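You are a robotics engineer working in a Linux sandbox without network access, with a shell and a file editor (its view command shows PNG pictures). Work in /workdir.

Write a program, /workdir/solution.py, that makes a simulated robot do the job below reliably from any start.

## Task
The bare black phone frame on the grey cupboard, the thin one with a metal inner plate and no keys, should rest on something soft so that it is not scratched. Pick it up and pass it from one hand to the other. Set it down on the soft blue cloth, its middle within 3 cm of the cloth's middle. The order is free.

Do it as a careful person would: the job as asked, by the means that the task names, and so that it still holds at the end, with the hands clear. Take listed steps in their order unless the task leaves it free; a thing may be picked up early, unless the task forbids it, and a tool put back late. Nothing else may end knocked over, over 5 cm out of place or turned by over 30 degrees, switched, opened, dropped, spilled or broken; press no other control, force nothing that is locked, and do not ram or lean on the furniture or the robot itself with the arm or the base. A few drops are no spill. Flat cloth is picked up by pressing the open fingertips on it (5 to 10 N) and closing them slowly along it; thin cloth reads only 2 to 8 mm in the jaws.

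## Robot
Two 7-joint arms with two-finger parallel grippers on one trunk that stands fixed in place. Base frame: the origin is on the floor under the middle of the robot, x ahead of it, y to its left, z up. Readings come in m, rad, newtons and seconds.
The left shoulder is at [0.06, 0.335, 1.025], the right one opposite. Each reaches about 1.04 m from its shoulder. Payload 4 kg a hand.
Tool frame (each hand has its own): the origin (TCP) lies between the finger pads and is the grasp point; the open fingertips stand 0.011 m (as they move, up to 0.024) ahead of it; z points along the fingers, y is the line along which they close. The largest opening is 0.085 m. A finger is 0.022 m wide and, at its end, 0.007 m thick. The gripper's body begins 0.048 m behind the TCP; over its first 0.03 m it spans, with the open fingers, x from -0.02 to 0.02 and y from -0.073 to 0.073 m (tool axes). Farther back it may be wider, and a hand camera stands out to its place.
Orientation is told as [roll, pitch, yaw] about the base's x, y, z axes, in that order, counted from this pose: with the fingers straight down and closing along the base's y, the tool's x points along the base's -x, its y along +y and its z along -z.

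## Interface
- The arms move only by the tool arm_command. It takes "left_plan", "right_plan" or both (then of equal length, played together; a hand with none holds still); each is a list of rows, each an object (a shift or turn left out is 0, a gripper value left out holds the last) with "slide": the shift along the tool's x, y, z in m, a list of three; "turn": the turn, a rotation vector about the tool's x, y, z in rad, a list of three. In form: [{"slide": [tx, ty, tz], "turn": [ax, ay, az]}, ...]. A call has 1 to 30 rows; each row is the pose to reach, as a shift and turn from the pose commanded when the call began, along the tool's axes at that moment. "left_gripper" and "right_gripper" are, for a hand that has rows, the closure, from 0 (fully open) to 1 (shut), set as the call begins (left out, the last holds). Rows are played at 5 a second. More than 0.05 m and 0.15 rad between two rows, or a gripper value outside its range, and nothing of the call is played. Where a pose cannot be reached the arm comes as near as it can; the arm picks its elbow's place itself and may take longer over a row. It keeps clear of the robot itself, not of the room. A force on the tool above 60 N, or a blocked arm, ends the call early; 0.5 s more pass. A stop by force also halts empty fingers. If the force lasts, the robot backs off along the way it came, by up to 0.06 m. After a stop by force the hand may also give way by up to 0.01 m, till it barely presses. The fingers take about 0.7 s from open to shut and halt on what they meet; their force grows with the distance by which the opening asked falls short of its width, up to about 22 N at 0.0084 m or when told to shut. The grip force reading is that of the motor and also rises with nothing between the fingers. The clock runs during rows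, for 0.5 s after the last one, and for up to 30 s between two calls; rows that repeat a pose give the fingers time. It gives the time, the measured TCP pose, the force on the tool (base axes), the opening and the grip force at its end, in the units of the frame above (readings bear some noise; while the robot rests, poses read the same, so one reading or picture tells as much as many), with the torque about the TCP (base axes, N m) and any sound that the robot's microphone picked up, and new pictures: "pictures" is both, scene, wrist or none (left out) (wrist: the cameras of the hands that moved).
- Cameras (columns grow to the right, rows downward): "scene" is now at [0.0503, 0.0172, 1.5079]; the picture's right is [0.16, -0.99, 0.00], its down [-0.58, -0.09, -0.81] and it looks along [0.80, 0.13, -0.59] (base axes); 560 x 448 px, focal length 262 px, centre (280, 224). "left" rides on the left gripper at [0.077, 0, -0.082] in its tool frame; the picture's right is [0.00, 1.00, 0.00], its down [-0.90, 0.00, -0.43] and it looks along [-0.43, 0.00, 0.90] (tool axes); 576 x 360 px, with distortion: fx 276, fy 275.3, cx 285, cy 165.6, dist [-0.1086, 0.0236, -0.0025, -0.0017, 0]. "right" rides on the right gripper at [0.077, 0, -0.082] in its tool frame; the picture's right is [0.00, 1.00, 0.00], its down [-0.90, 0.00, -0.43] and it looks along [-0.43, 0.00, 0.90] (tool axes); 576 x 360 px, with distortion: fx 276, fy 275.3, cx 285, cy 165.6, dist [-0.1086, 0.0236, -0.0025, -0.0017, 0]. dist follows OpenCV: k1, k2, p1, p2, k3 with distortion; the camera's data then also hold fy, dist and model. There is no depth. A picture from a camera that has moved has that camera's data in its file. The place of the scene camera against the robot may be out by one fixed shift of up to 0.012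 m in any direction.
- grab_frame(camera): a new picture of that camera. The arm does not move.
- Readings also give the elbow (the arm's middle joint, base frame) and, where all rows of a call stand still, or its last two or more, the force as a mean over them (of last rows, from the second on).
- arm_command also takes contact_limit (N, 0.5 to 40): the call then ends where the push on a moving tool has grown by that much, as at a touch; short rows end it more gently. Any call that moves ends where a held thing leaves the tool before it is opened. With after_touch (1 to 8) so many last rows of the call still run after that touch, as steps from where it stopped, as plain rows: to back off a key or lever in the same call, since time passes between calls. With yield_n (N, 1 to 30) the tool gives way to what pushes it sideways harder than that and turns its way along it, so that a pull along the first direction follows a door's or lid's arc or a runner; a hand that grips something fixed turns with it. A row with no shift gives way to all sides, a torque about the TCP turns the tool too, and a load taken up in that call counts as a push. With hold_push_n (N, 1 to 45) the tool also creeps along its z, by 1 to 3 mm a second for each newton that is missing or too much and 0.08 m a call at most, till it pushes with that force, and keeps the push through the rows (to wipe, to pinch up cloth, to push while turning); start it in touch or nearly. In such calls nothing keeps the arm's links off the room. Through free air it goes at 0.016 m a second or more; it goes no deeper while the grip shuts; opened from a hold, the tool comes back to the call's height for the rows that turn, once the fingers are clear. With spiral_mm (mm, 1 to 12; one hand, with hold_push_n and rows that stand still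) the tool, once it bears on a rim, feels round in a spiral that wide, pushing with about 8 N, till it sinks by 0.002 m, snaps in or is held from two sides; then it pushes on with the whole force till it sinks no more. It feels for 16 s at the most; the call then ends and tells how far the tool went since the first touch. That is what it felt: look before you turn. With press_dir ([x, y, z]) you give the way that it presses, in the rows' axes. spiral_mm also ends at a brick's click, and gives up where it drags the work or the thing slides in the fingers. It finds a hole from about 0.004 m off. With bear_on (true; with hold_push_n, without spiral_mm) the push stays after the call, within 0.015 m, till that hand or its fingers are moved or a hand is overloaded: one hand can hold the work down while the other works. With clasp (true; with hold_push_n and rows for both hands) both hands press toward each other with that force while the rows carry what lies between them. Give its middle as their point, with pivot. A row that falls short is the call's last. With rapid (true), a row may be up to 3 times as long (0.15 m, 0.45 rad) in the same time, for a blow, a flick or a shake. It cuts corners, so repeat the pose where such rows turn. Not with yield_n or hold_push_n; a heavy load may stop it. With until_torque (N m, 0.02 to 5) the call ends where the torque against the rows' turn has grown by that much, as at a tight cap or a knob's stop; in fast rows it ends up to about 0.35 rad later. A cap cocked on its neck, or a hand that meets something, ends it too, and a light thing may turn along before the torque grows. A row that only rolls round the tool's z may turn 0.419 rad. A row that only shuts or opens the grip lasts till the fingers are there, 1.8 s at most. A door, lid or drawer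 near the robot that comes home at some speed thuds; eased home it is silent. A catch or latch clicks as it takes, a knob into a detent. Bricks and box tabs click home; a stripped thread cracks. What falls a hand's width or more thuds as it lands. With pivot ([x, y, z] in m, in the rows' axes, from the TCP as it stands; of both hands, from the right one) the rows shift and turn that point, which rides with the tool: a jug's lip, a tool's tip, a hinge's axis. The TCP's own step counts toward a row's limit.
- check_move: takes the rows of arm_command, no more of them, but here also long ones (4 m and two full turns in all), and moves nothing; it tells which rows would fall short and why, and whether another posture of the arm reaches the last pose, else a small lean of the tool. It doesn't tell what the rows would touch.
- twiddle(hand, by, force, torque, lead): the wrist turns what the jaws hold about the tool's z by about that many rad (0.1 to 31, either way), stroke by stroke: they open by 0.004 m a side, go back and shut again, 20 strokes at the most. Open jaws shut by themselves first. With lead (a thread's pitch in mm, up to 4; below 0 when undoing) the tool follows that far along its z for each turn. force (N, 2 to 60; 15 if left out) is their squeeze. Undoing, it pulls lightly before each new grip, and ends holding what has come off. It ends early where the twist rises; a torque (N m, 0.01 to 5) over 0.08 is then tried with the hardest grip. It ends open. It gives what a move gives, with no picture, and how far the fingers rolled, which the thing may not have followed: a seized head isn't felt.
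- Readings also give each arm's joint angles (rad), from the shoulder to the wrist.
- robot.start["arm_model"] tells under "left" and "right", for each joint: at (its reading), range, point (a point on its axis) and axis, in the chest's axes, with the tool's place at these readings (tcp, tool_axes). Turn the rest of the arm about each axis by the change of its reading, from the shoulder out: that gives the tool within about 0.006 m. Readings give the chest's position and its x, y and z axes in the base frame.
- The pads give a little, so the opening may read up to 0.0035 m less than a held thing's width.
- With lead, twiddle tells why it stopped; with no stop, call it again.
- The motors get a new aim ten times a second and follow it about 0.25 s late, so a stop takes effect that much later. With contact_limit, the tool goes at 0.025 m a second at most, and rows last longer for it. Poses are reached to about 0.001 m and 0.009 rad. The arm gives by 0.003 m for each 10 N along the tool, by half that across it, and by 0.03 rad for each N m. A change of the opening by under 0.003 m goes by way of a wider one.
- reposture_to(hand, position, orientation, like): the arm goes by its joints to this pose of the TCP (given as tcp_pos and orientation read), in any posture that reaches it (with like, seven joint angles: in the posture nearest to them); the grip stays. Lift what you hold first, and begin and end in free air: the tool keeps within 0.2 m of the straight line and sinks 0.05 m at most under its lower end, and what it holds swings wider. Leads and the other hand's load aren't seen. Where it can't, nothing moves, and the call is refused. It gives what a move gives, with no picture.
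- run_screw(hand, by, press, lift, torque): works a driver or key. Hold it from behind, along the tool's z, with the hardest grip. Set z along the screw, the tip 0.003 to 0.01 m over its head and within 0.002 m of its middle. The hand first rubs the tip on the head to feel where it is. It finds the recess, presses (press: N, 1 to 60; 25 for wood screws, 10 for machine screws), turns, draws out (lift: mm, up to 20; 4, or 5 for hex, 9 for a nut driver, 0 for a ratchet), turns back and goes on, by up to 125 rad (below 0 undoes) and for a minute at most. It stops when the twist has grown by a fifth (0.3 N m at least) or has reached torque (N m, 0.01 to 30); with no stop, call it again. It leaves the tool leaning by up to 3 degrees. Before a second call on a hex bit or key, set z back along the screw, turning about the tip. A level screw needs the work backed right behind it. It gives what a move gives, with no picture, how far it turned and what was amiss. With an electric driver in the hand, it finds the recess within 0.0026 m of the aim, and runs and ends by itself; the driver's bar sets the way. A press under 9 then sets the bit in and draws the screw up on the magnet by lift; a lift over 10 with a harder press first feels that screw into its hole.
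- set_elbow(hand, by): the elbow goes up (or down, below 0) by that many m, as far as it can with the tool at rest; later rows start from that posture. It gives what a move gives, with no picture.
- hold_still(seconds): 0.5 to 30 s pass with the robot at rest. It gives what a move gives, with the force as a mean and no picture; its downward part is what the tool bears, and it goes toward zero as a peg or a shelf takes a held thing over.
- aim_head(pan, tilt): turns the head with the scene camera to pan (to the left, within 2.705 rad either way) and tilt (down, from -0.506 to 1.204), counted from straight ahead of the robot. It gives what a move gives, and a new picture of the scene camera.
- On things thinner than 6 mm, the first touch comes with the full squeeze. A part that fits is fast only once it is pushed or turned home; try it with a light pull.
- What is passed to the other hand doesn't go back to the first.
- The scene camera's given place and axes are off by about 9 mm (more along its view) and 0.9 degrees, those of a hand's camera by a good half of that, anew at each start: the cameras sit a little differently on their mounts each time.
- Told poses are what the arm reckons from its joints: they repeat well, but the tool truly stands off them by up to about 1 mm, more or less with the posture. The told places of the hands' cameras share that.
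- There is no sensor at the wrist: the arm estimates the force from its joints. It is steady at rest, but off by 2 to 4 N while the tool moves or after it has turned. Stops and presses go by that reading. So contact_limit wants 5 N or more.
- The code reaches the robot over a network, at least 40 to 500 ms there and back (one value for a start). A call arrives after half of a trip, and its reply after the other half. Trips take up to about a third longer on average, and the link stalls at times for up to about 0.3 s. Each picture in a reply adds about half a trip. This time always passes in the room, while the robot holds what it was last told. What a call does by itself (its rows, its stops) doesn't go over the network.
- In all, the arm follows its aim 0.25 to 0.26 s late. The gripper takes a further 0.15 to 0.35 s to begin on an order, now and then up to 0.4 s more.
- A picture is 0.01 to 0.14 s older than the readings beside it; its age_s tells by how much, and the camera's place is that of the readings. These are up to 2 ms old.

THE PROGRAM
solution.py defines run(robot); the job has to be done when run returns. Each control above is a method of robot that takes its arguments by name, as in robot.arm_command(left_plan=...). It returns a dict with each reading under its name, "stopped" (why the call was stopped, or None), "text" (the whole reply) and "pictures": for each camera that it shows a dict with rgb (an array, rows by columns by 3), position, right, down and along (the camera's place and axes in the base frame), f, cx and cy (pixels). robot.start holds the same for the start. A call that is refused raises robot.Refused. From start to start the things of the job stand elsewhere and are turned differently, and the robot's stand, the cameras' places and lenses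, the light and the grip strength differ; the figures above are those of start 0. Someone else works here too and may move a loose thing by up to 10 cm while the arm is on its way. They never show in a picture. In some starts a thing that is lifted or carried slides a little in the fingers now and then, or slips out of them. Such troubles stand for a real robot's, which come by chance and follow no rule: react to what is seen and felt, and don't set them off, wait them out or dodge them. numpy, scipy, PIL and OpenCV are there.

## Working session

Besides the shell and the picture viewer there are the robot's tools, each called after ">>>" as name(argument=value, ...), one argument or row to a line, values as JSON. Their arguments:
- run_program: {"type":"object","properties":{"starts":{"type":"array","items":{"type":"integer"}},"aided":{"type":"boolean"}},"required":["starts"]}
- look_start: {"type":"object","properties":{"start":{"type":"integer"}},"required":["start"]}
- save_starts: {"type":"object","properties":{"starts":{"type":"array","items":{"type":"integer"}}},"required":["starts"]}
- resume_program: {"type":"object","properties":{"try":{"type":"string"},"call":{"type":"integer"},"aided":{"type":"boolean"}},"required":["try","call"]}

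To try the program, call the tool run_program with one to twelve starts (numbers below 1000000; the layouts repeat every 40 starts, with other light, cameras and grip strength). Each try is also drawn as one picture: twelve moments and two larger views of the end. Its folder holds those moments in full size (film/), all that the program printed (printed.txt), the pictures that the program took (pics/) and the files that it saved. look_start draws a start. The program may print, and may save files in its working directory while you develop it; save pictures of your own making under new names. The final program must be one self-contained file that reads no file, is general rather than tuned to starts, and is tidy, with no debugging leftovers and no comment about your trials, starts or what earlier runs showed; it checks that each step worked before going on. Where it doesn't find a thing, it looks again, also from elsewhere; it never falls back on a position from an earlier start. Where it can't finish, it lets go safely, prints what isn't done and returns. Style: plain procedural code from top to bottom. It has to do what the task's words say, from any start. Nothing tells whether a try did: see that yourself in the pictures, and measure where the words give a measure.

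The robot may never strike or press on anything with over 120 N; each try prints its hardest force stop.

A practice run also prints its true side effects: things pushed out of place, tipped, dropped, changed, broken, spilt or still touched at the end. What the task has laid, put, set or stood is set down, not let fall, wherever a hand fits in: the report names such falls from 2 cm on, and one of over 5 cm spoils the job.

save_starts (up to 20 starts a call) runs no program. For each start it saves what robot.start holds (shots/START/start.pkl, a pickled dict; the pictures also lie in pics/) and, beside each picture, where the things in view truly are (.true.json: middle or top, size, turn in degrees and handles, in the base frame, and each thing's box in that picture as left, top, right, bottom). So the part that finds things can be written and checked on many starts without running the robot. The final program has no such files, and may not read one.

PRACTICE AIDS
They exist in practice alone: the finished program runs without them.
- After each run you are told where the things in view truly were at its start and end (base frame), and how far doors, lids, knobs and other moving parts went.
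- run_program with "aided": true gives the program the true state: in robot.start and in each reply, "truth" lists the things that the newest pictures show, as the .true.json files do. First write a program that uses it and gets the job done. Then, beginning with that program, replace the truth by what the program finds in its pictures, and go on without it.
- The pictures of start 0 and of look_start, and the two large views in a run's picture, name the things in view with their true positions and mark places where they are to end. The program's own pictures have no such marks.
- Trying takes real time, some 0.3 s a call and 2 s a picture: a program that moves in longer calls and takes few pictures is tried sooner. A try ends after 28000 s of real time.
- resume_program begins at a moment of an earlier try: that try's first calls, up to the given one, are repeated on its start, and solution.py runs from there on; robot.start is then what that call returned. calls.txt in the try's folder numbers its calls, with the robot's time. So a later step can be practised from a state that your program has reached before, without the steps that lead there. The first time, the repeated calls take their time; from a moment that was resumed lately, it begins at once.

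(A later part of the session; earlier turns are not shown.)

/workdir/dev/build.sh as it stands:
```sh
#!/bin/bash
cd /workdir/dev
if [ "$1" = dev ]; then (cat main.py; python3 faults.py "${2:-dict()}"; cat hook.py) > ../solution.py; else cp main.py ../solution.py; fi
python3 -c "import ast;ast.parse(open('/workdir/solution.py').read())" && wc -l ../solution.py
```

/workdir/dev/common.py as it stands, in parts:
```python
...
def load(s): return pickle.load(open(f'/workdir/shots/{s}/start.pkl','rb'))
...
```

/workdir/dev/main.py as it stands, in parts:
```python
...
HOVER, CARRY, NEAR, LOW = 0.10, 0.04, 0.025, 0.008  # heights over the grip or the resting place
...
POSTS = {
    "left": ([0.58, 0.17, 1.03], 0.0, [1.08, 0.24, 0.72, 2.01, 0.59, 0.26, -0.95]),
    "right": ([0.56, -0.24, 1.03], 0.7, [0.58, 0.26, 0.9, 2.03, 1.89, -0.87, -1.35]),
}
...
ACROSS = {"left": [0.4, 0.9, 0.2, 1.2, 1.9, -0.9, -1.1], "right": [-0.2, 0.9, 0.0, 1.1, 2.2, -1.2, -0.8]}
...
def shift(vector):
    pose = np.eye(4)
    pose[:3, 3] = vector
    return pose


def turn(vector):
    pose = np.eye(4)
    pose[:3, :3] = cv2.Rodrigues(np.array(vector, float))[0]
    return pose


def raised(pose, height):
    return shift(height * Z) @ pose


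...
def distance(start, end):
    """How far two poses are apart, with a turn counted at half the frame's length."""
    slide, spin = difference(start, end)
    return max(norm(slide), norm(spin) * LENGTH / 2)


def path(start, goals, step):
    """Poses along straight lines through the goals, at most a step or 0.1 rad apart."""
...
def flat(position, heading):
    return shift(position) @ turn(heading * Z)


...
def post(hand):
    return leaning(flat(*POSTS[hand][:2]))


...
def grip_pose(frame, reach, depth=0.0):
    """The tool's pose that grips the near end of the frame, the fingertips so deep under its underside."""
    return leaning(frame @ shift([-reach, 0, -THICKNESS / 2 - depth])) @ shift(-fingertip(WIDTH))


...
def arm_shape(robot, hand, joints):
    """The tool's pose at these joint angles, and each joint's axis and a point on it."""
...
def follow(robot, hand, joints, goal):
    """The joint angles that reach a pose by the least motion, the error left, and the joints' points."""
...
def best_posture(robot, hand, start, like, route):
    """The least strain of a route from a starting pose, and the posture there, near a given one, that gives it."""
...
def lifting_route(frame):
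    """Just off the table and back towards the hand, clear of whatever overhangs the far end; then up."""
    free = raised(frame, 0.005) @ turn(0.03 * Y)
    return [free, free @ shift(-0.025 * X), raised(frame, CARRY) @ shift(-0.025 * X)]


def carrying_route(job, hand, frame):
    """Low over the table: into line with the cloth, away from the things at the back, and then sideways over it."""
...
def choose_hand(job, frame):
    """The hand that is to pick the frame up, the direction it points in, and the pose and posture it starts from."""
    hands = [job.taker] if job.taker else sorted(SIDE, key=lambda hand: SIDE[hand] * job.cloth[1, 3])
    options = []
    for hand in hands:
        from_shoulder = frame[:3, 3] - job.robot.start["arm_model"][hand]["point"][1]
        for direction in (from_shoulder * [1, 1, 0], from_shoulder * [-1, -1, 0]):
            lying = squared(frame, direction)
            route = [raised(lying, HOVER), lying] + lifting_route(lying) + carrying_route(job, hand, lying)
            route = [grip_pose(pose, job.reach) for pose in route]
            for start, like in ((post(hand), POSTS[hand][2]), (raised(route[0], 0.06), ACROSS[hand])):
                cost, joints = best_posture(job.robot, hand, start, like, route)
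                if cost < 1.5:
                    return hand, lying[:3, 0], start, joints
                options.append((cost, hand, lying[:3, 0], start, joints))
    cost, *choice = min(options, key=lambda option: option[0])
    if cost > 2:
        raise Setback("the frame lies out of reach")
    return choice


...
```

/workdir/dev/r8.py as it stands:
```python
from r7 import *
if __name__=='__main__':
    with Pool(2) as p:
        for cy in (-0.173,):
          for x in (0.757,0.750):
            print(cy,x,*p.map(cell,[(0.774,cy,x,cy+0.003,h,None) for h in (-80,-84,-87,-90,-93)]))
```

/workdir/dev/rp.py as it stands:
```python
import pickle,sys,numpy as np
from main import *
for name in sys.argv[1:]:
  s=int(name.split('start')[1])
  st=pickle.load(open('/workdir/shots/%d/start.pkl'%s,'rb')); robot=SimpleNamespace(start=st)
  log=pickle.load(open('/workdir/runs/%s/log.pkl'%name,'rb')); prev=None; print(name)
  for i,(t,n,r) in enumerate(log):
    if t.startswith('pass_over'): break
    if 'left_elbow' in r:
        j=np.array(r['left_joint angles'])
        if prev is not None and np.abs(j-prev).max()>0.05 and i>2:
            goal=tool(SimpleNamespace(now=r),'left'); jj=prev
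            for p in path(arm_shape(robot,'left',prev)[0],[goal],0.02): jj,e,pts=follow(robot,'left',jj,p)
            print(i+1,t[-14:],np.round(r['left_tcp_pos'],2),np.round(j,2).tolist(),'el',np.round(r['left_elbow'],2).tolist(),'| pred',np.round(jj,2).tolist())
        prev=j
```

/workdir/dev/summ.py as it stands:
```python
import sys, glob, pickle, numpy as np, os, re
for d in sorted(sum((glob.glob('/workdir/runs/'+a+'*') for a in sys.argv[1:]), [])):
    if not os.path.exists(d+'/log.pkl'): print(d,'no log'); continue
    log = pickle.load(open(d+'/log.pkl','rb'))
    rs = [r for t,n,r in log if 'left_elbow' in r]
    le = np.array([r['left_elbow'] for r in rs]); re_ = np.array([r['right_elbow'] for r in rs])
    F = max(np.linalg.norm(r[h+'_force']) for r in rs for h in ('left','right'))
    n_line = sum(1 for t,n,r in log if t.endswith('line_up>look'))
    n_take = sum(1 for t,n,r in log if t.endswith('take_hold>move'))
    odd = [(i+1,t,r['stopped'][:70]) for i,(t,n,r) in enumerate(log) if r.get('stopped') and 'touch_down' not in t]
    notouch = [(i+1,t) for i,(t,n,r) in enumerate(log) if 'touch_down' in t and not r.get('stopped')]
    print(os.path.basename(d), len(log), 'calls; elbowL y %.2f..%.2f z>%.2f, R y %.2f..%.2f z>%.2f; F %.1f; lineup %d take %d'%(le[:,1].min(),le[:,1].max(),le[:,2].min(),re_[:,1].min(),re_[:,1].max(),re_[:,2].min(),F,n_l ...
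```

>>> run_program(
  starts=[13,39,33,31,17,25],
  aided=true,
)

```text
start 13: the program ran to its end; ended at 106 s after 71 calls; force stops 0; side effects: none; picture: runs/018_start13/film.png
truly, at the start (base frame, m): phone frame middle [0.769, 0.038, 0.803], turned -90.0 degrees; wiping cloth middle [0.774, -0.173, 0.803], its own corners [[0.7, -0.104, 0.805], [0.706, -0.241, 0.803], [0.843, -0.24, 0.803], [0.837, -0.102, 0.803]], 100% lying open; steel dish middle [0.78, -0.34, 0.818], turned -90.0 degrees
truly, at the end (base frame, m): phone frame middle [0.758, -0.17, 0.808], turned -178.0 degrees; wiping cloth middle [0.774, -0.173, 0.803], its own corners [[0.7, -0.104, 0.805], [0.706, -0.241, 0.803], [0.843, -0.24, 0.803], [0.837, -0.102, 0.803]], 100% lying open; steel dish middle [0.78, -0.34, 0.818], turned -90.0 degrees; flat battery middle [0.856, 0.21, 0.802], turned -94.0 degrees; new battery middle [0.856, 0.3, 0.802], turned -84.0 degrees; sim trays drawer middle [1.019, 0.204, 1.026], slid to 0.0 (shut 0.0, open 0.113); speakers drawer middle [1.019, 0.115, 1.026], slid to -0.0 (shut 0.0, open 0.113); ports drawer middle [1.019, 0.204, 0.974], slid to 0.0 (shut 0.0, open 0.113); flex strips drawer middle [1.019, 0.115, 0.974], slid to 0.0 (shut 0.0, open 0.113)
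truly, parts that move: sim trays drawer slides from 0 (shut) to 113 (open) mm: 0 at the start, 0 to 0 on the way, 0 at the end; speakers drawer slides from 0 (shut) to 113 (open) mm: -0 at the start, -0 to -0 on the way, -0 at the end; ports drawer slides from 0 (shut) to 113 (open) mm: 0 at the start, 0 to 0 on the way, 0 at the end; flex strips drawer slides from 0 (shut) to 113 (open) mm: 0 at the start, 0 to 0 on the way, 0 at the end; sockets drawer slides from 0 (shut) to 113 (open) mm: -0 at the start, -0 to -0 on the way, -0 at the end; picks drawer slides from 0 (shut) to 113 (open) mm: 0 at the start, 0 to 0 on the way, 0 at the end; shields drawer slides from 0 (shut) to 113 (open) mm: -0 at the start, -0 to -0 on the way, -0 at the end; antennas drawer slides from 0 (shut) to 113 (open) mm: -0 at the start, -0 to -0 on the way, -0 at the end
FAULT ('pass_over>carry>move', 1, 0)
Setback: injected: the held thing left the tool
Setback: it found no way there; nothing moved
Setback: it found no way there; nothing moved
Setback: it found no way there; nothing moved
Setback: it found no way there; nothing moved
Setback: it found no way there; nothing moved
Setback: it found no way there; nothing moved
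Setback: it found no way there; nothing moved
Setback: it found no way there; nothing moved
Setback: it found no way there; nothing moved
Not done: the frame has not been passed from one hand to the other.
Not done: the frame is not known to have been set down on the middle of the cloth.

start 39: the program ran to its end; ended at 137 s after 91 calls; force stops 0; side effects: none; picture: runs/018_start39/film.png
truly, at the start (base frame, m): phone frame middle [0.736, -0.014, 0.803], turned -90.0 degrees; wiping cloth middle [0.724, -0.173, 0.803], its own corners [[0.65, -0.104, 0.805], [0.656, -0.241, 0.803], [0.793, -0.24, 0.803], [0.787, -0.102, 0.803]], 100% lying open; steel dish middle [0.73, -0.34, 0.818], turned -90.0 degrees; flat battery middle [0.82, 0.21, 0.802], turned -94.0 degrees; new battery middle [0.82, 0.3, 0.802], turned -84.0 degrees
truly, at the end (base frame, m): phone frame middle [0.724, -0.173, 0.808], turned 90.0 degrees; wiping cloth middle [0.723, -0.172, 0.803], its own corners [[0.65, -0.104, 0.805], [0.656, -0.241, 0.803], [0.793, -0.24, 0.803], [0.787, -0.102, 0.803]], 100% lying open; steel dish middle [0.73, -0.34, 0.818], turned -90.0 degrees; flat battery middle [0.82, 0.21, 0.802], turned -94.0 degrees; new battery middle [0.82, 0.3, 0.802], turned -84.0 degrees; sim trays drawer middle [0.969, 0.204, 1.026], slid to 0.0 (shut 0.0, open 0.113); speakers drawer middle [0.969, 0.115, 1.026], slid to -0.0 (shut 0.0, open 0.113); ports drawer middle [0.969, 0.204, 0.974], slid to 0.0 (shut 0.0, open 0.113); flex strips drawer middle [0.969, 0.115, 0.974], slid to 0.0 (shut 0.0, open 0.113); mics drawer middle [0.969, 0.204, 0.922], slid to 0.0 (shut 0.0, open 0.113); antennas drawer middle [0.969, 0.115, 0.922],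 slid to -0.0 (shut 0.0, open 0.113); screws drawer middle [0.969, 0.293, 1.026], slid to 0.0 (shut 0.0, open 0.113); cameras drawer middle [0.969, 0.293, 0.974], slid to -0.0 (shut 0.0, open 0.113); buzzers drawer middle [0.969, 0.026, 1.026], slid to 0.0 (shut 0.0, open 0.113); battery charger middle [0.89, -0.11, 0.813], turned -90.0 degrees; shields drawer middle [0.969, 0.026, 0.974], slid to -0.0 (shut 0.0, open 0.113)
truly, parts that move: sim trays drawer slides from 0 (shut) to 113 (open) mm: 0 at the start, 0 to 0 on the way, 0 at the end; speakers drawer slides from 0 (shut) to 113 (open) mm: -0 at the start, -0 to -0 on the way, -0 at the end; ports drawer slides from 0 (shut) to 113 (open) mm: 0 at the start, 0 to 0 on the way, 0 at the end; flex strips drawer slides from 0 (shut) to 113 (open) mm: 0 at the start, 0 to 0 on the way, 0 at the end; mics drawer slides from 0 (shut) to 113 (open) mm: 0 at the start, 0 to 0 on the way, 0 at the end; antennas drawer slides from 0 (shut) to 113 (open) mm: -0 at the start, -0 to -0 on the way, -0 at the end; screws drawer slides from 0 (shut) to 113 (open) mm: 0 at the start, 0 to 0 on the way, 0 at the end; cameras drawer slides from 0 (shut) to 113 (open) mm: -0 at the start, -0 to -0 on the way, -0 at the end
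FAULT ('carry>move', 2, 0.7)
Setback: injected: the held thing left the tool
Done: the frame changed hands and lies 0.3 cm from the cloth's middle.

start 33: the program ran to its end; ended at 170 s after 91 calls; force stops 0; side effects: none; picture: runs/018_start33/film.png
truly, at the start (base frame, m): phone frame middle [0.766, 0.029, 0.803], turned -90.0 degrees; wiping cloth middle [0.724, -0.173, 0.803], its own corners [[0.65, -0.104, 0.805], [0.656, -0.241, 0.803], [0.793, -0.24, 0.803], [0.787, -0.102, 0.803]], 100% lying open; flat battery middle [0.75, 0.243, 0.802], turned -94.0 degrees; new battery middle [0.75, 0.333, 0.802], turned -84.0 degrees; steel dish middle [0.73, -0.34, 0.818], turned -90.0 degrees
truly, at the end (base frame, m): phone frame middle [0.724, -0.174, 0.808], turned 90.0 degrees; wiping cloth middle [0.723, -0.173, 0.803], its own corners [[0.65, -0.104, 0.805], [0.656, -0.241, 0.803], [0.793, -0.239, 0.803], [0.787, -0.102, 0.803]], 100% lying open; steel dish middle [0.73, -0.34, 0.818], turned -90.0 degrees; flat battery middle [0.75, 0.243, 0.802], turned -94.0 degrees; new battery middle [0.75, 0.333, 0.802], turned -84.0 degrees; sim trays drawer middle [0.969, 0.204, 1.026], slid to 0.0 (shut 0.0, open 0.113); speakers drawer middle [0.969, 0.115, 1.026], slid to -0.0 (shut 0.0, open 0.113); ports drawer middle [0.969, 0.204, 0.974], slid to 0.0 (shut 0.0, open 0.113); flex strips drawer middle [0.969, 0.115, 0.974], slid to 0.0 (shut 0.0, open 0.113); mics drawer middle [0.969, 0.204, 0.922], slid to 0.0 (shut 0.0, open 0.113); antennas drawer middle [0.969, 0.115, 0.922], slid to -0.0 (shut 0.0, open 0.113); screws drawer middle [0.969, 0.293, 1.026], slid to 0.0 (shut 0.0, open 0.113); cameras drawer middle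 [0.969, 0.293, 0.974], slid to -0.0 (shut 0.0, open 0.113); buzzers drawer middle [0.969, 0.026, 1.026], slid to 0.0 (shut 0.0, open 0.113); battery charger middle [0.89, -0.11, 0.813], turned -90.0 degrees; shields drawer middle [0.969, 0.026, 0.974], slid to -0.0 (shut 0.0, open 0.113)
truly, parts that move: sim trays drawer slides from 0 (shut) to 113 (open) mm: 0 at the start, 0 to 0 on the way, 0 at the end; speakers drawer slides from 0 (shut) to 113 (open) mm: -0 at the start, -0 to -0 on the way, -0 at the end; ports drawer slides from 0 (shut) to 113 (open) mm: 0 at the start, 0 to 0 on the way, 0 at the end; flex strips drawer slides from 0 (shut) to 113 (open) mm: 0 at the start, 0 to 0 on the way, 0 at the end; mics drawer slides from 0 (shut) to 113 (open) mm: 0 at the start, 0 to 0 on the way, 0 at the end; antennas drawer slides from 0 (shut) to 113 (open) mm: -0 at the start, -0 to -0 on the way, -0 at the end; buzzers drawer slides from 0 (shut) to 113 (open) mm: 0 at the start, 0 to 0 on the way, 0 at the end; shields drawer slides from 0 (shut) to 113 (open) mm: -0 at the start, -0 to -0 on the way, -0 at the end
FAULT ('pass_over>withdraw>move', 1, 0)
Setback: the frame is not in the right hand
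Done: the frame changed hands and lies 0.6 cm from the cloth's middle.

start 31: the program ran to its end; ended at 217 s after 142 calls; force stops 0; side effects: none; picture: runs/018_start31/film.png
truly, at the start (base frame, m): phone frame middle [0.671, 0.136, 0.803], turned -90.0 degrees; wiping cloth middle [0.674, -0.173, 0.803], its own corners [[0.6, -0.104, 0.805], [0.606, -0.241, 0.803], [0.743, -0.24, 0.803], [0.737, -0.102, 0.803]], 100% lying open; flat battery middle [0.732, 0.21, 0.802], turned -94.0 degrees; new battery middle [0.732, 0.3, 0.802], turned -84.0 degrees; steel dish middle [0.68, -0.34, 0.818], turned -90.0 degrees; ports drawer middle [0.919, 0.204, 0.974], slid to 0.0 (shut 0.0, open 0.113); sim trays drawer middle [0.919, 0.204, 1.026], slid to 0.0 (shut 0.0, open 0.113); cameras drawer middle [0.919, 0.293, 0.974], slid to -0.0 (shut 0.0, open 0.113); mics drawer middle [0.919, 0.204, 0.922], slid to 0.0 (shut 0.0, open 0.113); screws drawer middle [0.919, 0.293, 1.026], slid to 0.0 (shut 0.0, open 0.113); keys drawer middle [0.919, 0.293, 0.922], slid to 0.0 (shut 0.0, open 0.113); battery charger middle [0.84, -0.11, 0.813], turned -90.0 degrees; flex strips drawer middle [0.919, 0.115, 0.974], slid to 0.0 (shut 0.0, open 0.113); fuses drawer middle [0.919, 0.204, 0.87], slid to 0.0 (shut 0.0, open 0.113); speakers drawer middle [0.919, 0.115, 1.026], slid to -0.0 (shut 0.0, open 0.113); antennas drawer middle [0.919, 0.115, 0.922], slid to -0.0 (shut 0.0, open 0.113)
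truly, at the end (base frame, m): phone frame middle [0.676, -0.174, 0.808], turned 90.0 degrees; wiping cloth middle [0.674, -0.173, 0.803], its own corners [[0.601, -0.104, 0.805], [0.606, -0.241, 0.803], [0.743, -0.24, 0.803], [0.738, -0.102, 0.803]], 100% lying open; steel dish middle [0.68, -0.34, 0.818], turned -90.0 degrees; flat battery middle [0.732, 0.21, 0.802], turned -94.0 degrees; new battery middle [0.732, 0.3, 0.802], turned -84.0 degrees; sim trays drawer middle [0.919, 0.204, 1.026], slid to 0.0 (shut 0.0, open 0.113); speakers drawer middle [0.919, 0.115, 1.026], slid to -0.0 (shut 0.0, open 0.113); ports drawer middle [0.919, 0.204, 0.974], slid to 0.0 (shut 0.0, open 0.113); flex strips drawer middle [0.919, 0.115, 0.974], slid to 0.0 (shut 0.0, open 0.113); mics drawer middle [0.919, 0.204, 0.922], slid to 0.0 (shut 0.0, open 0.113); antennas drawer middle [0.919, 0.115, 0.922], slid to -0.0 (shut 0.0, open 0.113); screws drawer middle [0.919, 0.293, 1.026], slid to 0.0 (shut 0.0, open 0.113); antenna board middle [0.915, 0.101, 0.914], turned -15.0 degrees; cameras drawer middle [0.919, 0.293, 0.974], slid to -0.0 (shut 0.0, open 0.113); buzzers drawer middle [0.919, 0.026, 1.026], slid to 0.0 (shut 0.0, open 0.113); shields drawer middle [0.919, 0.026, 0.974], slid to -0.0 (shut 0.0, open 0.113)
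truly, parts that move: ports drawer slides from 0 (shut) to 113 (open) mm: 0 at the start, 0 to 0 on the way, 0 at the end; sim trays drawer slides from 0 (shut) to 113 (open) mm: 0 at the start, 0 to 0 on the way, 0 at the end; cameras drawer slides from 0 (shut) to 113 (open) mm: -0 at the start, -0 to -0 on the way, -0 at the end; mics drawer slides from 0 (shut) to 113 (open) mm: 0 at the start, 0 to 0 on the way, 0 at the end; screws drawer slides from 0 (shut) to 113 (open) mm: 0 at the start, 0 to 0 on the way, 0 at the end; keys drawer slides from 0 (shut) to 113 (open) mm: 0 at the start, 0 to 0 on the way, 0 at the end; flex strips drawer slides from 0 (shut) to 113 (open) mm: 0 at the start, 0 to 0 on the way, 0 at the end; fuses drawer slides from 0 (shut) to 113 (open) mm: 0 at the start, 0 to 0 on the way, 0 at the end
Setback: stopped in row 9 (left hand): the held thing left the tool; the commanded pose is now the measured one
Setback: stopped in row 6 (left hand): the held thing left the tool; the commanded pose is now the measured one
FAULT ('lay_down>carry>move', 1, 0.3)
Setback: injected: the held thing left the tool
Done: the frame changed hands and lies 0.6 cm from the cloth's middle.

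start 17: the program ran to its end; ended at 170 s after 94 calls; force stops 0; side effects: none; picture: runs/018_start17/film.png
truly, at the start (base frame, m): phone frame middle [0.724, -0.032, 0.803], turned -90.0 degrees; wiping cloth middle [0.724, -0.173, 0.803], its own corners [[0.65, -0.104, 0.805], [0.656, -0.241, 0.803], [0.793, -0.24, 0.803], [0.787, -0.102, 0.803]], 100% lying open; steel dish middle [0.73, -0.34, 0.818], turned -90.0 degrees; flat battery middle [0.788, 0.21, 0.802], turned -94.0 degrees; new battery middle [0.788, 0.3, 0.802], turned -84.0 degrees
truly, at the end (base frame, m): phone frame middle [0.724, -0.173, 0.808], turned 90.0 degrees; wiping cloth middle [0.723, -0.172, 0.803], its own corners [[0.65, -0.104, 0.805], [0.656, -0.24, 0.803], [0.793, -0.24, 0.803], [0.787, -0.102, 0.803]], 100% lying open; steel dish middle [0.73, -0.34, 0.818], turned -90.0 degrees; flat battery middle [0.788, 0.21, 0.802], turned -94.0 degrees; new battery middle [0.788, 0.3, 0.802], turned -84.0 degrees; sim trays drawer middle [0.969, 0.204, 1.026], slid to 0.0 (shut 0.0, open 0.113); speakers drawer middle [0.969, 0.115, 1.026], slid to -0.0 (shut 0.0, open 0.113); ports drawer middle [0.969, 0.204, 0.974], slid to 0.0 (shut 0.0, open 0.113); flex strips drawer middle [0.969, 0.115, 0.974], slid to 0.0 (shut 0.0, open 0.113); mics drawer middle [0.969, 0.204, 0.922], slid to 0.0 (shut 0.0, open 0.113); antennas drawer middle [0.969, 0.115, 0.922], slid to -0.0 (shut 0.0, open 0.113); screws drawer middle [0.969, 0.293, 1.026], slid to 0.0 (shut 0.0, open 0.113); cameras drawer middle [0.969, 0.293, 0.974], slid to -0.0 (shut 0.0, open 0.113); buzzers drawer middle [0.969, 0.026, 1.026], slid to 0.0 (shut 0.0, open 0.113); battery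 charger middle [0.89, -0.11, 0.813], turned -90.0 degrees; shields drawer middle [0.969, 0.026, 0.974], slid to -0.0 (shut 0.0, open 0.113)
truly, parts that move: sim trays drawer slides from 0 (shut) to 113 (open) mm: 0 at the start, 0 to 0 on the way, 0 at the end; speakers drawer slides from 0 (shut) to 113 (open) mm: -0 at the start, -0 to -0 on the way, -0 at the end; ports drawer slides from 0 (shut) to 113 (open) mm: 0 at the start, 0 to 0 on the way, 0 at the end; flex strips drawer slides from 0 (shut) to 113 (open) mm: 0 at the start, 0 to 0 on the way, 0 at the end; mics drawer slides from 0 (shut) to 113 (open) mm: 0 at the start, 0 to 0 on the way, 0 at the end; antennas drawer slides from 0 (shut) to 113 (open) mm: -0 at the start, -0 to -0 on the way, -0 at the end; screws drawer slides from 0 (shut) to 113 (open) mm: 0 at the start, 0 to 0 on the way, 0 at the end; cameras drawer slides from 0 (shut) to 113 (open) mm: -0 at the start, -0 to -0 on the way, -0 at the end
FAULT ('carry>move', 3, 0.4)
Setback: injected: the held thing left the tool
Done: the frame changed hands and lies 0.8 cm from the cloth's middle.

start 25: the program ran to its end; ended at 111 s after 66 calls; force stops 0; side effects: none; picture: runs/018_start25/film.png
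truly, at the start (base frame, m): phone frame middle [0.845, -0.011, 0.803], turned -90.0 degrees; wiping cloth middle [0.774, -0.173, 0.803], its own corners [[0.7, -0.104, 0.805], [0.706, -0.241, 0.803], [0.843, -0.24, 0.803], [0.837, -0.102, 0.803]], 100% lying open; flat battery middle [0.8, 0.157, 0.802], turned -94.0 degrees; new battery middle [0.8, 0.247, 0.802], turned -84.0 degrees; steel dish middle [0.78, -0.34, 0.818], turned -90.0 degrees
truly, at the end (base frame, m): phone frame middle [0.774, -0.172, 0.808], turned 90.0 degrees; wiping cloth middle [0.773, -0.172, 0.803], its own corners [[0.7, -0.104, 0.805], [0.705, -0.241, 0.803], [0.842, -0.239, 0.803], [0.837, -0.102, 0.803]], 100% lying open; flat battery middle [0.8, 0.157, 0.802], turned -94.0 degrees; steel dish middle [0.78, -0.34, 0.818], turned -90.0 degrees; new battery middle [0.8, 0.247, 0.802], turned -84.0 degrees; sim trays drawer middle [1.019, 0.204, 1.026], slid to 0.0 (shut 0.0, open 0.113); speakers drawer middle [1.019, 0.115, 1.026], slid to -0.0 (shut 0.0, open 0.113); ports drawer middle [1.019, 0.204, 0.974], slid to 0.0 (shut 0.0, open 0.113); flex strips drawer middle [1.019, 0.115, 0.974], slid to 0.0 (shut 0.0, open 0.113)
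truly, parts that move: sim trays drawer slides from 0 (shut) to 113 (open) mm: 0 at the start, 0 to 0 on the way, 0 at the end; speakers drawer slides from 0 (shut) to 113 (open) mm: -0 at the start, -0 to -0 on the way, -0 at the end; ports drawer slides from 0 (shut) to 113 (open) mm: 0 at the start, 0 to 0 on the way, 0 at the end; flex strips drawer slides from 0 (shut) to 113 (open) mm: 0 at the start, 0 to 0 on the way, 0 at the end; sockets drawer slides from 0 (shut) to 113 (open) mm: -0 at the start, -0 to -0 on the way, -0 at the end; picks drawer slides from 0 (shut) to 113 (open) mm: 0 at the start, 0 to 0 on the way, 0 at the end; shields drawer slides from 0 (shut) to 113 (open) mm: -0 at the start, -0 to -0 on the way, -0 at the end; odds drawer slides from 0 (shut) to 113 (open) mm: -0 at the start, -0 to -0 on the way, -0 at the end
Done: the frame changed hands and lies 0.8 cm from the cloth's middle.
```

```bash
cd /workdir/dev && python3 summ.py 018 | cut -c1-130 && python3 - <<'E'
s=open('main.py').read()
a='(raised(route[0], 0.06), ACROSS[hand])'
assert s.count(a)==1
open('main.py','w').write(s.replace(a,'(shift([-0.05, 0, 0.06]) @ route[0], ACROSS[hand])'))
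E
python3 r7.py && python3 r8.py && cd .. && dev/build.sh dev '{13:[("pass_over>carry>move",1,0)], 30:[("pass_over>take_hold>move",3,0)], 16:[("carry>move",3,0.3)]}'
```

```text
018_start13 61 calls; elbowL y 0.06..0.35 z>1.19, R y -0.47..-0.28 z>1.37; F 4.1; lineup 5 take 0 [(36, 'pass_over>carry>move', 'i
018_start17 92 calls; elbowL y 0.03..0.37 z>1.25, R y -0.43..-0.04 z>1.24; F 4.0; lineup 8 take 3 [(32, 'carry>move', 'injected: t
018_start25 66 calls; elbowL y 0.07..0.36 z>1.21, R y -0.43..-0.12 z>1.21; F 5.1; lineup 5 take 3  
018_start31 140 calls; elbowL y 0.04..0.37 z>1.27, R y -0.42..-0.08 z>1.26; F 5.8; lineup 13 take 3 [(26, 'carry>move', 'stopped i
018_start33 89 calls; elbowL y 0.06..0.37 z>1.24, R y -0.47..-0.11 z>1.20; F 6.9; lineup 8 take 3  
018_start39 89 calls; elbowL y 0.02..0.36 z>1.09, R y -0.30..-0.10 z>1.24; F 6.2; lineup 7 take 3 [(26, 'carry>move', 'injected: t
0.674 -0.073 lp 0.6e    lp 0.7e    lp 0.9o    lp 1.3o    lX 0.6e    lX 0.5r    lX 0.7r    lX 0.7r    lX 0.7r    lX 1.1o   
0.724 -0.123 lp 0.6e    lp 0.7e    lp 1.2o    lX 0.7e    lX 0.5r    lX 0.5r    lX 0.6r    lX 0.6r    lX 0.8o    rp 0.7o!  
0.774 -0.073 lp 0.6e    lp 1.0o    lX 0.6e    lX 0.7e    lX 0.4e    lX 0.5e    lX 0.7e    lX 0.9o    rp 1.3o!   rp 1.0o!  
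0.674 -0.173 lp 0.5r    lp 0.5r    lp 0.8r    lX 0.7r    lX 0.7r    lX 0.9r    lX 1.0r    lX 1.1r    lX 1.1r    lX 1.3o   
0.724 -0.173 lp 0.7r    lp 0.6r    lp 1.1o    lX 0.6r    lX 0.5r    lX 0.7r    lX 0.8r    lX 0.8r    lX 0.9o    rp 0.8o!  
0.774 -0.173 lp 0.6e    lp 1.0o    lX 0.6e    lX 0.7r    lX 0.4r    lX 0.6r    lX 0.9o    rX 0.9o!   rp 1.4o!   rp 1.1o!  
-0.173 0.757 lX 0.7r    lX 0.9o    lX 1.3l    rX 0.9o!   rp 1.4o!  
-0.173 0.75 lX 0.7r    lX 0.8o    lX 1.0o    rX 0.8o!   rp 1.3o!  
766 ../solution.py
```

>>> run_program(
  starts=[13,30,16],
  aided=true,
)

```text
start 13: the program ran to its end; ended at 196 s after 110 calls; force stops 0; side effects: none; picture: runs/019_start13/film.png
truly, at the start (base frame, m): phone frame middle [0.769, 0.038, 0.803], turned -90.0 degrees; wiping cloth middle [0.774, -0.173, 0.803], its own corners [[0.7, -0.104, 0.805], [0.706, -0.241, 0.803], [0.843, -0.24, 0.803], [0.837, -0.102, 0.803]], 100% lying open; steel dish middle [0.78, -0.34, 0.818], turned -90.0 degrees
truly, at the end (base frame, m): phone frame middle [0.773, -0.173, 0.808], turned 90.0 degrees; wiping cloth middle [0.772, -0.172, 0.803], its own corners [[0.698, -0.106, 0.805], [0.705, -0.238, 0.804], [0.843, -0.238, 0.803], [0.834, -0.101, 0.803]], 100% lying open; steel dish middle [0.78, -0.34, 0.818], turned -90.0 degrees; flat battery middle [0.856, 0.21, 0.802], turned -94.0 degrees; new battery middle [0.856, 0.3, 0.802], turned -84.0 degrees; sim trays drawer middle [1.019, 0.204, 1.026], slid to 0.0 (shut 0.0, open 0.113); speakers drawer middle [1.019, 0.115, 1.026], slid to -0.0 (shut 0.0, open 0.113); ports drawer middle [1.019, 0.204, 0.974], slid to 0.0 (shut 0.0, open 0.113); flex strips drawer middle [1.019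, 0.115, 0.974], slid to 0.0 (shut 0.0, open 0.113)
truly, parts that move: sim trays drawer slides from 0 (shut) to 113 (open) mm: 0 at the start, 0 to 0 on the way, 0 at the end; speakers drawer slides from 0 (shut) to 113 (open) mm: -0 at the start, -0 to -0 on the way, -0 at the end; ports drawer slides from 0 (shut) to 113 (open) mm: 0 at the start, 0 to 0 on the way, 0 at the end; flex strips drawer slides from 0 (shut) to 113 (open) mm: 0 at the start, 0 to 0 on the way, 0 at the end; sockets drawer slides from 0 (shut) to 113 (open) mm: -0 at the start, -0 to -0 on the way, -0 at the end; picks drawer slides from 0 (shut) to 113 (open) mm: 0 at the start, 0 to 0 on the way, 0 at the end; shields drawer slides from 0 (shut) to 113 (open) mm: -0 at the start, -0 to -0 on the way, -0 at the end; antennas drawer slides from 0 (shut) to 113 (open) mm: -0 at the start, -0 to -0 on the way, -0 at the end
FAULT ('pass_over>carry>move', 1, 0)
Setback: injected: the held thing left the tool
Setback: stopped in row 10 (left hand): the held thing left the tool; the commanded pose is now the measured one
Done: the frame changed hands and lies 0.5 cm from the cloth's middle.

start 30: the program ran to its end; ended at 193 s after 124 calls; force stops 0; side effects: none; picture: runs/019_start30/film.png
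truly, at the start (base frame, m): phone frame middle [0.875, -0.012, 0.803], turned -90.0 degrees; wiping cloth middle [0.774, -0.173, 0.803], its own corners [[0.7, -0.104, 0.805], [0.706, -0.241, 0.803], [0.843, -0.24, 0.803], [0.837, -0.102, 0.803]], 100% lying open; flat battery middle [0.753, 0.21, 0.802], turned -94.0 degrees; new battery middle [0.753, 0.3, 0.802], turned -84.0 degrees; steel dish middle [0.78, -0.34, 0.818], turned -90.0 degrees
truly, at the end (base frame, m): phone frame middle [0.777, -0.173, 0.808], turned 90.0 degrees; wiping cloth middle [0.774, -0.172, 0.803], its own corners [[0.7, -0.102, 0.805], [0.706, -0.24, 0.803], [0.843, -0.239, 0.803], [0.837, -0.101, 0.803]], 100% lying open; flat battery middle [0.753, 0.21, 0.802], turned -94.0 degrees; new battery middle [0.753, 0.3, 0.802], turned -84.0 degrees; steel dish middle [0.78, -0.34, 0.818], turned -90.0 degrees; sim trays drawer middle [1.019, 0.204, 1.026], slid to 0.0 (shut 0.0, open 0.113); speakers drawer middle [1.019, 0.115, 1.026], slid to -0.0 (shut 0.0, open 0.113); ports drawer middle [1.019, 0.204, 0.974], slid to 0.0 (shut 0.0, open 0.113); flex strips drawer middle [1.019, 0.115, 0.974], slid to 0.0 (shut 0.0, open 0.113)
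truly, parts that move: speakers drawer slides from 0 (shut) to 113 (open) mm: -0 at the start, -0 to -0 on the way, -0 at the end; flex strips drawer slides from 0 (shut) to 113 (open) mm: 0 at the start, 0 to 0 on the way, 0 at the end; sockets drawer slides from 0 (shut) to 113 (open) mm: -0 at the start, -0 to -0 on the way, -0 at the end; picks drawer slides from 0 (shut) to 113 (open) mm: 0 at the start, 0 to 0 on the way, 0 at the end; shields drawer slides from 0 (shut) to 113 (open) mm: -0 at the start, -0 to -0 on the way, -0 at the end; odds drawer slides from 0 (shut) to 113 (open) mm: -0 at the start, -0 to -0 on the way, -0 at the end; buzzers drawer slides from 0 (shut) to 113 (open) mm: 0 at the start, 0 to 0 on the way, 0 at the end; antennas drawer slides from 0 (shut) to 113 (open) mm: -0 at the start, -0 to -0 on the way, -0 at the end
FAULT ('pass_over>take_hold>move', 3, 0)
Setback: the frame is not in the left hand
Setback: stopped in row 10 (left hand): the held thing left the tool; the commanded pose is now the measured one
Done: the frame changed hands and lies 0.3 cm from the cloth's middle.

start 16: the program ran to its end; ended at 160 s after 91 calls; force stops 0; side effects: none; picture: runs/019_start16/film.png
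truly, at the start (base frame, m): phone frame middle [0.672, -0.024, 0.803], turned -90.0 degrees; wiping cloth middle [0.674, -0.173, 0.803], its own corners [[0.6, -0.104, 0.805], [0.606, -0.241, 0.803], [0.743, -0.24, 0.803], [0.737, -0.102, 0.803]], 100% lying open; flat battery middle [0.7, 0.173, 0.802], turned -94.0 degrees; new battery middle [0.7, 0.263, 0.802], turned -84.0 degrees; steel dish middle [0.68, -0.34, 0.818], turned -90.0 degrees; speakers drawer middle [0.919, 0.115, 1.026], slid to -0.0 (shut 0.0, open 0.113); flex strips drawer middle [0.919, 0.115, 0.974], slid to 0.0 (shut 0.0, open 0.113); sim trays drawer middle [0.919, 0.204, 1.026], slid to 0.0 (shut 0.0, open 0.113); ports drawer middle [0.919, 0.204, 0.974], slid to 0.0 (shut 0.0, open 0.113); antennas drawer middle [0.919, 0.115, 0.922], slid to -0.0 (shut 0.0, open 0.113); mics drawer middle [0.919, 0.204, 0.922], slid to 0.0 (shut 0.0, open 0.113); buzzers drawer middle [0.919, 0.026, 1.026], slid to 0.0 (shut 0.0, open 0.113); shields drawer middle [0.919, 0.026, 0.974], slid to -0.0 (shut 0.0, open 0.113); lenses drawer middle [0.919, 0.115, 0.87], slid to -0.0 (shut 0.0, open 0.113); fuses drawer middle [0.919, 0.204, 0.87], slid to 0.0 (shut 0.0, open 0.113); sockets drawer middle [0.919, 0.026, 0.922], slid to -0.0 (shut 0.0, open 0.113)
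truly, at the end (base frame, m): phone frame middle [0.676, -0.173, 0.808], turned 90.0 degrees; wiping cloth middle [0.673, -0.173, 0.803], its own corners [[0.6, -0.104, 0.805], [0.605, -0.241, 0.803], [0.743, -0.24, 0.803], [0.737, -0.102, 0.803]], 100% lying open; flat battery middle [0.7, 0.173, 0.802], turned -94.0 degrees; steel dish middle [0.68, -0.34, 0.818], turned -90.0 degrees; new battery middle [0.7, 0.263, 0.802], turned -84.0 degrees; sim trays drawer middle [0.919, 0.204, 1.026], slid to 0.0 (shut 0.0, open 0.113); speakers drawer middle [0.919, 0.115, 1.026], slid to -0.0 (shut 0.0, open 0.113); ports drawer middle [0.919, 0.204, 0.974], slid to 0.0 (shut 0.0, open 0.113); flex strips drawer middle [0.919, 0.115, 0.974], slid to 0.0 (shut 0.0, open 0.113); mics drawer middle [0.919, 0.204, 0.922], slid to 0.0 (shut 0.0, open 0.113); antennas drawer middle [0.919, 0.115, 0.922], slid to -0.0 (shut 0.0, open 0.113); screws drawer middle [0.919, 0.293, 1.026], slid to 0.0 (shut 0.0, open 0.113); antenna board middle [0.915, 0.101, 0.914], turned -15.0 degrees; cameras drawer middle [0.919, 0.293, 0.974], slid to -0.0 (shut 0.0, open 0.113); buzzers drawer middle [0.919, 0.026, 1.026], slid to 0.0 (shut 0.0, open 0.113); shields drawer middle [0.919, 0.026, 0.974], slid to -0.0 (shut 0.0, open 0.113)
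truly, parts that move: speakers drawer slides from 0 (shut) to 113 (open) mm: -0 at the start, -0 to -0 on the way, -0 at the end; flex strips drawer slides from 0 (shut) to 113 (open) mm: 0 at the start, 0 to 0 on the way, 0 at the end; sim trays drawer slides from 0 (shut) to 113 (open) mm: 0 at the start, 0 to 0 on the way, 0 at the end; ports drawer slides from 0 (shut) to 113 (open) mm: 0 at the start, 0 to 0 on the way, 0 at the end; antennas drawer slides from 0 (shut) to 113 (open) mm: -0 at the start, -0 to -0 on the way, -0 at the end; mics drawer slides from 0 (shut) to 113 (open) mm: 0 at the start, 0 to 0 on the way, 0 at the end; buzzers drawer slides from 0 (shut) to 113 (open) mm: 0 at the start, 0 to 0 on the way, 0 at the end; shields drawer slides from 0 (shut) to 113 (open) mm: -0 at the start, -0 to -0 on the way, -0 at the end
FAULT ('carry>move', 3, 0.3)
Setback: injected: the held thing left the tool
Done: the frame changed hands and lies 0.7 cm from the cloth's middle.
```

```bash
cd /workdir/dev && python3 summ.py 019 | cut -c1-110; python3 rp.py 018_start39 | cut -c1-190; grep "find_lying" ../runs/018_start39/notes.txt | cut -c1-90 | uniq | tail -9
```

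```text
019_start13 109 calls; elbowL y 0.05..0.35 z>1.11, R y -0.47..-0.12 z>1.21; F 4.8; lineup 9 take 3 [(32, 'pass
019_start16 89 calls; elbowL y 0.00..0.37 z>1.26, R y -0.51..-0.09 z>1.26; F 5.5; lineup 6 take 3 [(28, 'carry
019_start30 122 calls; elbowL y 0.08..0.36 z>1.08, R y -0.46..-0.13 z>1.21; F 6.3; lineup 11 take 6 [(65, 'pic
018_start39
10 p>line_up>move [ 0.68 -0.02  0.92] [1.02, 0.79, 0.55, 1.51, 0.38, 0.32, -1.07] el [0.22, 0.08, 1.32] | pred [1.02, 0.79, 0.54, 1.51, 0.39, 0.33, -1.08]
12 p>line_up>move [ 0.68 -0.01  0.84] [1.06, 0.93, 0.61, 1.56, 0.35, 0.16, -1.14] el [0.23, 0.04, 1.27] | pred [1.06, 0.93, 0.61, 1.56, 0.36, 0.16, -1.15]
21 pick_up>move [ 0.66 -0.01  0.86] [1.13, 0.89, 0.66, 1.64, 0.34, 0.14, -1.14] el [0.21, 0.04, 1.29] | pred [1.12, 0.89, 0.66, 1.64, 0.34, 0.15, -1.15]
24 carry>move [ 0.67 -0.01  0.86] [1.07, 0.89, 0.61, 1.59, 0.34, 0.18, -1.11] el [0.22, 0.05, 1.29] | pred [1.07, 0.89, 0.61, 1.59, 0.34, 0.18, -1.11]
26 carry>move [ 0.67 -0.04  0.86] [0.9, 0.84, 0.49, 1.73, 0.65, -0.27, -0.82] el [0.26, 0.09, 1.3] | pred [0.9, 0.84, 0.49, 1.73, 0.66, -0.27, -0.83]
28 >withdraw>move [ 0.67 -0.04  0.93] [0.77, 0.68, 0.28, 1.69, 0.78, -0.06, -0.82] el [0.26, 0.15, 1.35] | pred [0.77, 0.68, 0.28, 1.69, 0.8, -0.06, -0.85]
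30 >withdraw>move [0.58 0.17 1.03] [1.02, 0.23, 0.64, 2.02, 0.68, 0.27, -1.04] el [0.12, 0.25, 1.43] | pred [1.04, 0.23, 0.67, 2.02, 0.64, 0.26, -1.0]
33 take_posture [0.58 0.17 1.03] [0.77, 0.21, 0.34, 2.0, 0.89, 0.33, -1.23] el [0.13, 0.27, 1.44] | pred [1.02, 0.23, 0.64, 2.01, 0.68, 0.27, -1.04]
35 p>line_up>move [ 0.67 -0.04  0.93] [0.45, 0.68, -0.14, 1.63, 0.9, 0.09, -0.83] el [0.3, 0.22, 1.35] | pred [0.44, 0.68, -0.16, 1.63, 0.94, 0.09, -0.87]
37 p>line_up>move [ 0.67 -0.04  0.85] [0.69, 0.81, 0.24, 1.69, 0.8, -0.2, -0.89] el [0.3, 0.14, 1.31] | pred [0.69, 0.81, 0.23, 1.69, 0.8, -0.2, -0.89]
41 p>line_up>move [ 0.67 -0.04  0.83] [0.66, 0.84, 0.22, 1.7, 0.79, -0.26, -0.89] el [0.31, 0.14, 1.3] | pred [0.66, 0.84, 0.23, 1.7, 0.79, -0.26, -0.89]
48 pick_up>move [ 0.65 -0.03  0.86] [0.65, 0.75, 0.2, 1.77, 0.79, -0.23, -0.87] el [0.29, 0.16, 1.33] | pred [0.66, 0.75, 0.21, 1.77, 0.81, -0.24, -0.89]
51 carry>move [ 0.68 -0.03  0.86] [0.48, 0.78, -0.03, 1.63, 0.94, -0.02, -0.9] el [0.32, 0.2, 1.32] | pred [0.48, 0.78, -0.04, 1.63, 0.96, -0.02, -0.91]
53 carry>move [ 0.69 -0.07  0.86] [-0.03, 1.07, -0.88, 1.47, 1.35, 0.26, -0.3] el [0.43, 0.35, 1.23] | pred [-0.01, 1.05, -0.85, 1.47, 1.3, 0.24, -0.27]
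55 carry>move [ 0.7  -0.12  0.86] [-0.05, 1.42, -1.43, 1.13, 1.18, 0.72, 0.72] el [0.47, 0.36, 1.09] | pred [-0.05, 1.4, -1.37, 1.13, 1.11, 0.69, 0.74]
      -> find_lying_frame  ([0.736, -0.0139, 0.8037], [-0.5, -0.6, -0.1])
      -> find_lying_frame  ([0.7358, -0.0139, 0.8036], [-0.4, -0.5, -0.2])
      -> find_lying_frame  ([0.7151, -0.0711, 0.8091], [-2.0, -1.4, -32.0])
      -> find_lying_frame  ([0.7151, -0.0707, 0.8065], [-2.4, -1.4, -32.0])
      -> find_lying_frame  ([0.7147, -0.07, 0.8066], [-2.8, -1.7, -31.7])
      -> find_lying_frame  ([0.7148, -0.0702, 0.8068], [-2.9, -1.8, -31.9])
      -> find_lying_frame  ([0.7146, -0.0701, 0.8068], [-3.3, -2.2, -31.8])
      -> find_lying_frame  ([0.7147, -0.0702, 0.8066], [-3.2, -1.9, -31.8])
      -> find_lying_frame  ([0.725, -0.1752, 0.8091], [0.8, 0.2, -179.6])
```

```bash
cd /workdir/dev && cp main.py main_v2.py && python3 - <<'E'
s=open('main.py').read()
def rep(a,b):
    global s
    assert s.count(a)==1,(s.count(a),a)
    s=s.replace(a,b)
rep('''            for start, like in ((post(hand), POSTS[hand][2]), (shift([-0.05, 0, 0.06]) @ route[0], ACROSS[hand])):
                cost, joints = best_posture(job.robot, hand, start, like, route)
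                if cost < 1.5:
                    return hand, lying[:3, 0], start, joints
                options.append((cost, hand, lying[:3, 0], start, joints))
    cost, *choice = min(options, key=lambda option: option[0])
    if cost > 2:
''','''            overhead = shift([-0.05, 0, 0.06]) @ route[0]
            for start, like, good_enough in ((post(hand), POSTS[hand][2], 0.8), (overhead, ACROSS[hand], 1.5)):
                cost, joints = best_posture(job.robot, hand, start, like, route)
                options.append((cost, hand, lying[:3, 0], start, joints))
                cost, *choice = min(options, key=lambda option: option[0])
                if cost < good_enough:
                    return choice
    if cost > 2:
''')
open('main.py','w').write(s)
E
cat > mc2.py <<'E'
import os; os.environ['OMP_NUM_THREADS']='1'; os.environ['OPENBLAS_NUM_THREADS']='1'
import sys,pickle,importlib,numpy as np
from multiprocessing import Pool
M=importlib.import_module(sys.argv[1]); globals().update(vars(M)); __name__='__main__'
cv2.setNumThreads(1)
robot=SimpleNamespace(start=pickle.load(open('/workdir/shots/37/start.pkl','rb')))
def one(a):
    cx,cy,s,dy=a; rng=np.random.default_rng(1)
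    job=SimpleNamespace(robot=robot,cloth=flat([cx,cy,0.805],0),taker=None,reach=0.05)
    frame=flat([cx-0.02*s,cy+(1-s)*dy,0.805],np.radians(-90*s))
    try: hand,d,st,j0=choose_hand(job,frame)
    except Setback: return ' ----- '
    W=[]
    for k in range(10):
        ly=frame@shift(rng.normal(0,0.003,3))@turn([rng.normal(0,0.03),0,rng.normal(0,0.02)]); slide=turn(rng.uniform(-0.1,0.06)*Y); up=lifting_route(ly)
        route=[grip_pose(q,0.05) for q in [raised(ly,HOVER),ly]+up]+[grip_pose(q@slide,0.05) for q in carrying_route(job,hand,up[-1])]
        j=j0; w=-9
        for p in path(arm_shape(robot,hand,j)[0],route,0.025):
            j,e,pts=follow(robot,hand,j,p); el=pts[3]-[cx-0.674,cy+0.173,0]; w=max(w,min(el[1]-0.37,el[0]-0.38))
        W.append(w)
    return '%s%s%+.2f'%(hand[0],'X' if distance(st,post(hand))>0.001 else 'p',max(W))
with Pool(2) as p:
    for cx in (.674,.724,.774):
        for cy in (-.073,-.173):
            print(cx,cy,*[' '.join(p.map(one,[(cx,cy,s,dy) for s in (0.1,0.2,0.28,0.36,0.45,0.55)]))+' |' for dy in (0.16,0.28)])
E
python3 mc2.py main_v2; echo; python3 mc2.py main
```

```text
0.674 -0.073 lp-0.25 lp-0.25 lp-0.23 lp-0.21 lp-0.19 lp-0.02 | lp-0.24 lp-0.22 lp-0.18 lp-0.20 lp-0.16 lp-0.02 |
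0.674 -0.173 lp-0.22 lp-0.19 lp-0.15 lp-0.12 lp+0.01 lX-0.24 | lp-0.21 lp-0.18 lp-0.15 lp-0.12 lp+0.02 lX-0.20 |
0.724 -0.073 lp-0.23 lp-0.21 lp-0.18 lp-0.01 lX-0.29 lX-0.25 | lp-0.24 lp-0.19 lp-0.15 lp-0.17 lX-0.24 lX-0.20 |
0.724 -0.173 lp-0.14 lp-0.00 lp+0.00 lp+0.01 lp+0.01 lX-0.24 | lp-0.15 lp-0.12 lp-0.09 lp+0.02 lX-0.23 lX-0.20 |
0.774 -0.073 lp-0.17 lp-0.03 lp-0.02 lX-0.30 lX-0.27 lX-0.22 | lp-0.15 lp-0.03 lp-0.02 lX-0.27 lX-0.23 lX-0.20 |
0.774 -0.173 lp-0.01 lp-0.01 lp-0.01 lX-0.26 lX-0.26 lX-0.25 | lp-0.11 lp-0.01 lp-0.01 lp-0.01 lX-0.23 lX-0.20 |

0.674 -0.073 lp-0.25 lp-0.25 lp-0.23 lp-0.21 lX-0.30 lX-0.26 | lX-0.23 lp-0.22 lp-0.18 lX-0.28 lX-0.25 lX-0.24 |
0.674 -0.173 lp-0.22 lp-0.19 lp-0.15 lp-0.12 lX-0.27 lX-0.24 | lp-0.21 lp-0.18 lp-0.15 lp-0.12 lX-0.23 lX-0.20 |
0.724 -0.073 lp-0.23 lp-0.21 lp-0.18 lX-0.35 lX-0.29 lX-0.25 | lp-0.24 lX-0.34 lX-0.32 lX-0.28 lX-0.24 lX-0.20 |
0.724 -0.173 lp-0.14 lp-0.00 lp+0.00 lX-0.29 lX-0.27 lX-0.24 | lp-0.15 lp-0.12 lp-0.09 lX-0.26 lX-0.23 lX-0.20 |
0.774 -0.073 lp-0.17 lp-0.03 lX-0.33 lX-0.30 lX-0.27 lX-0.22 | lp-0.15 lX-0.34 lX-0.31 lX-0.27 lX-0.23 lX-0.20 |
0.774 -0.173 lp-0.01 lp-0.01 lX-0.29 lX-0.26 lX-0.26 lX-0.25 | lp-0.11 lp-0.01 lX-0.27 lX-0.25 lX-0.23 lX-0.20 |
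```

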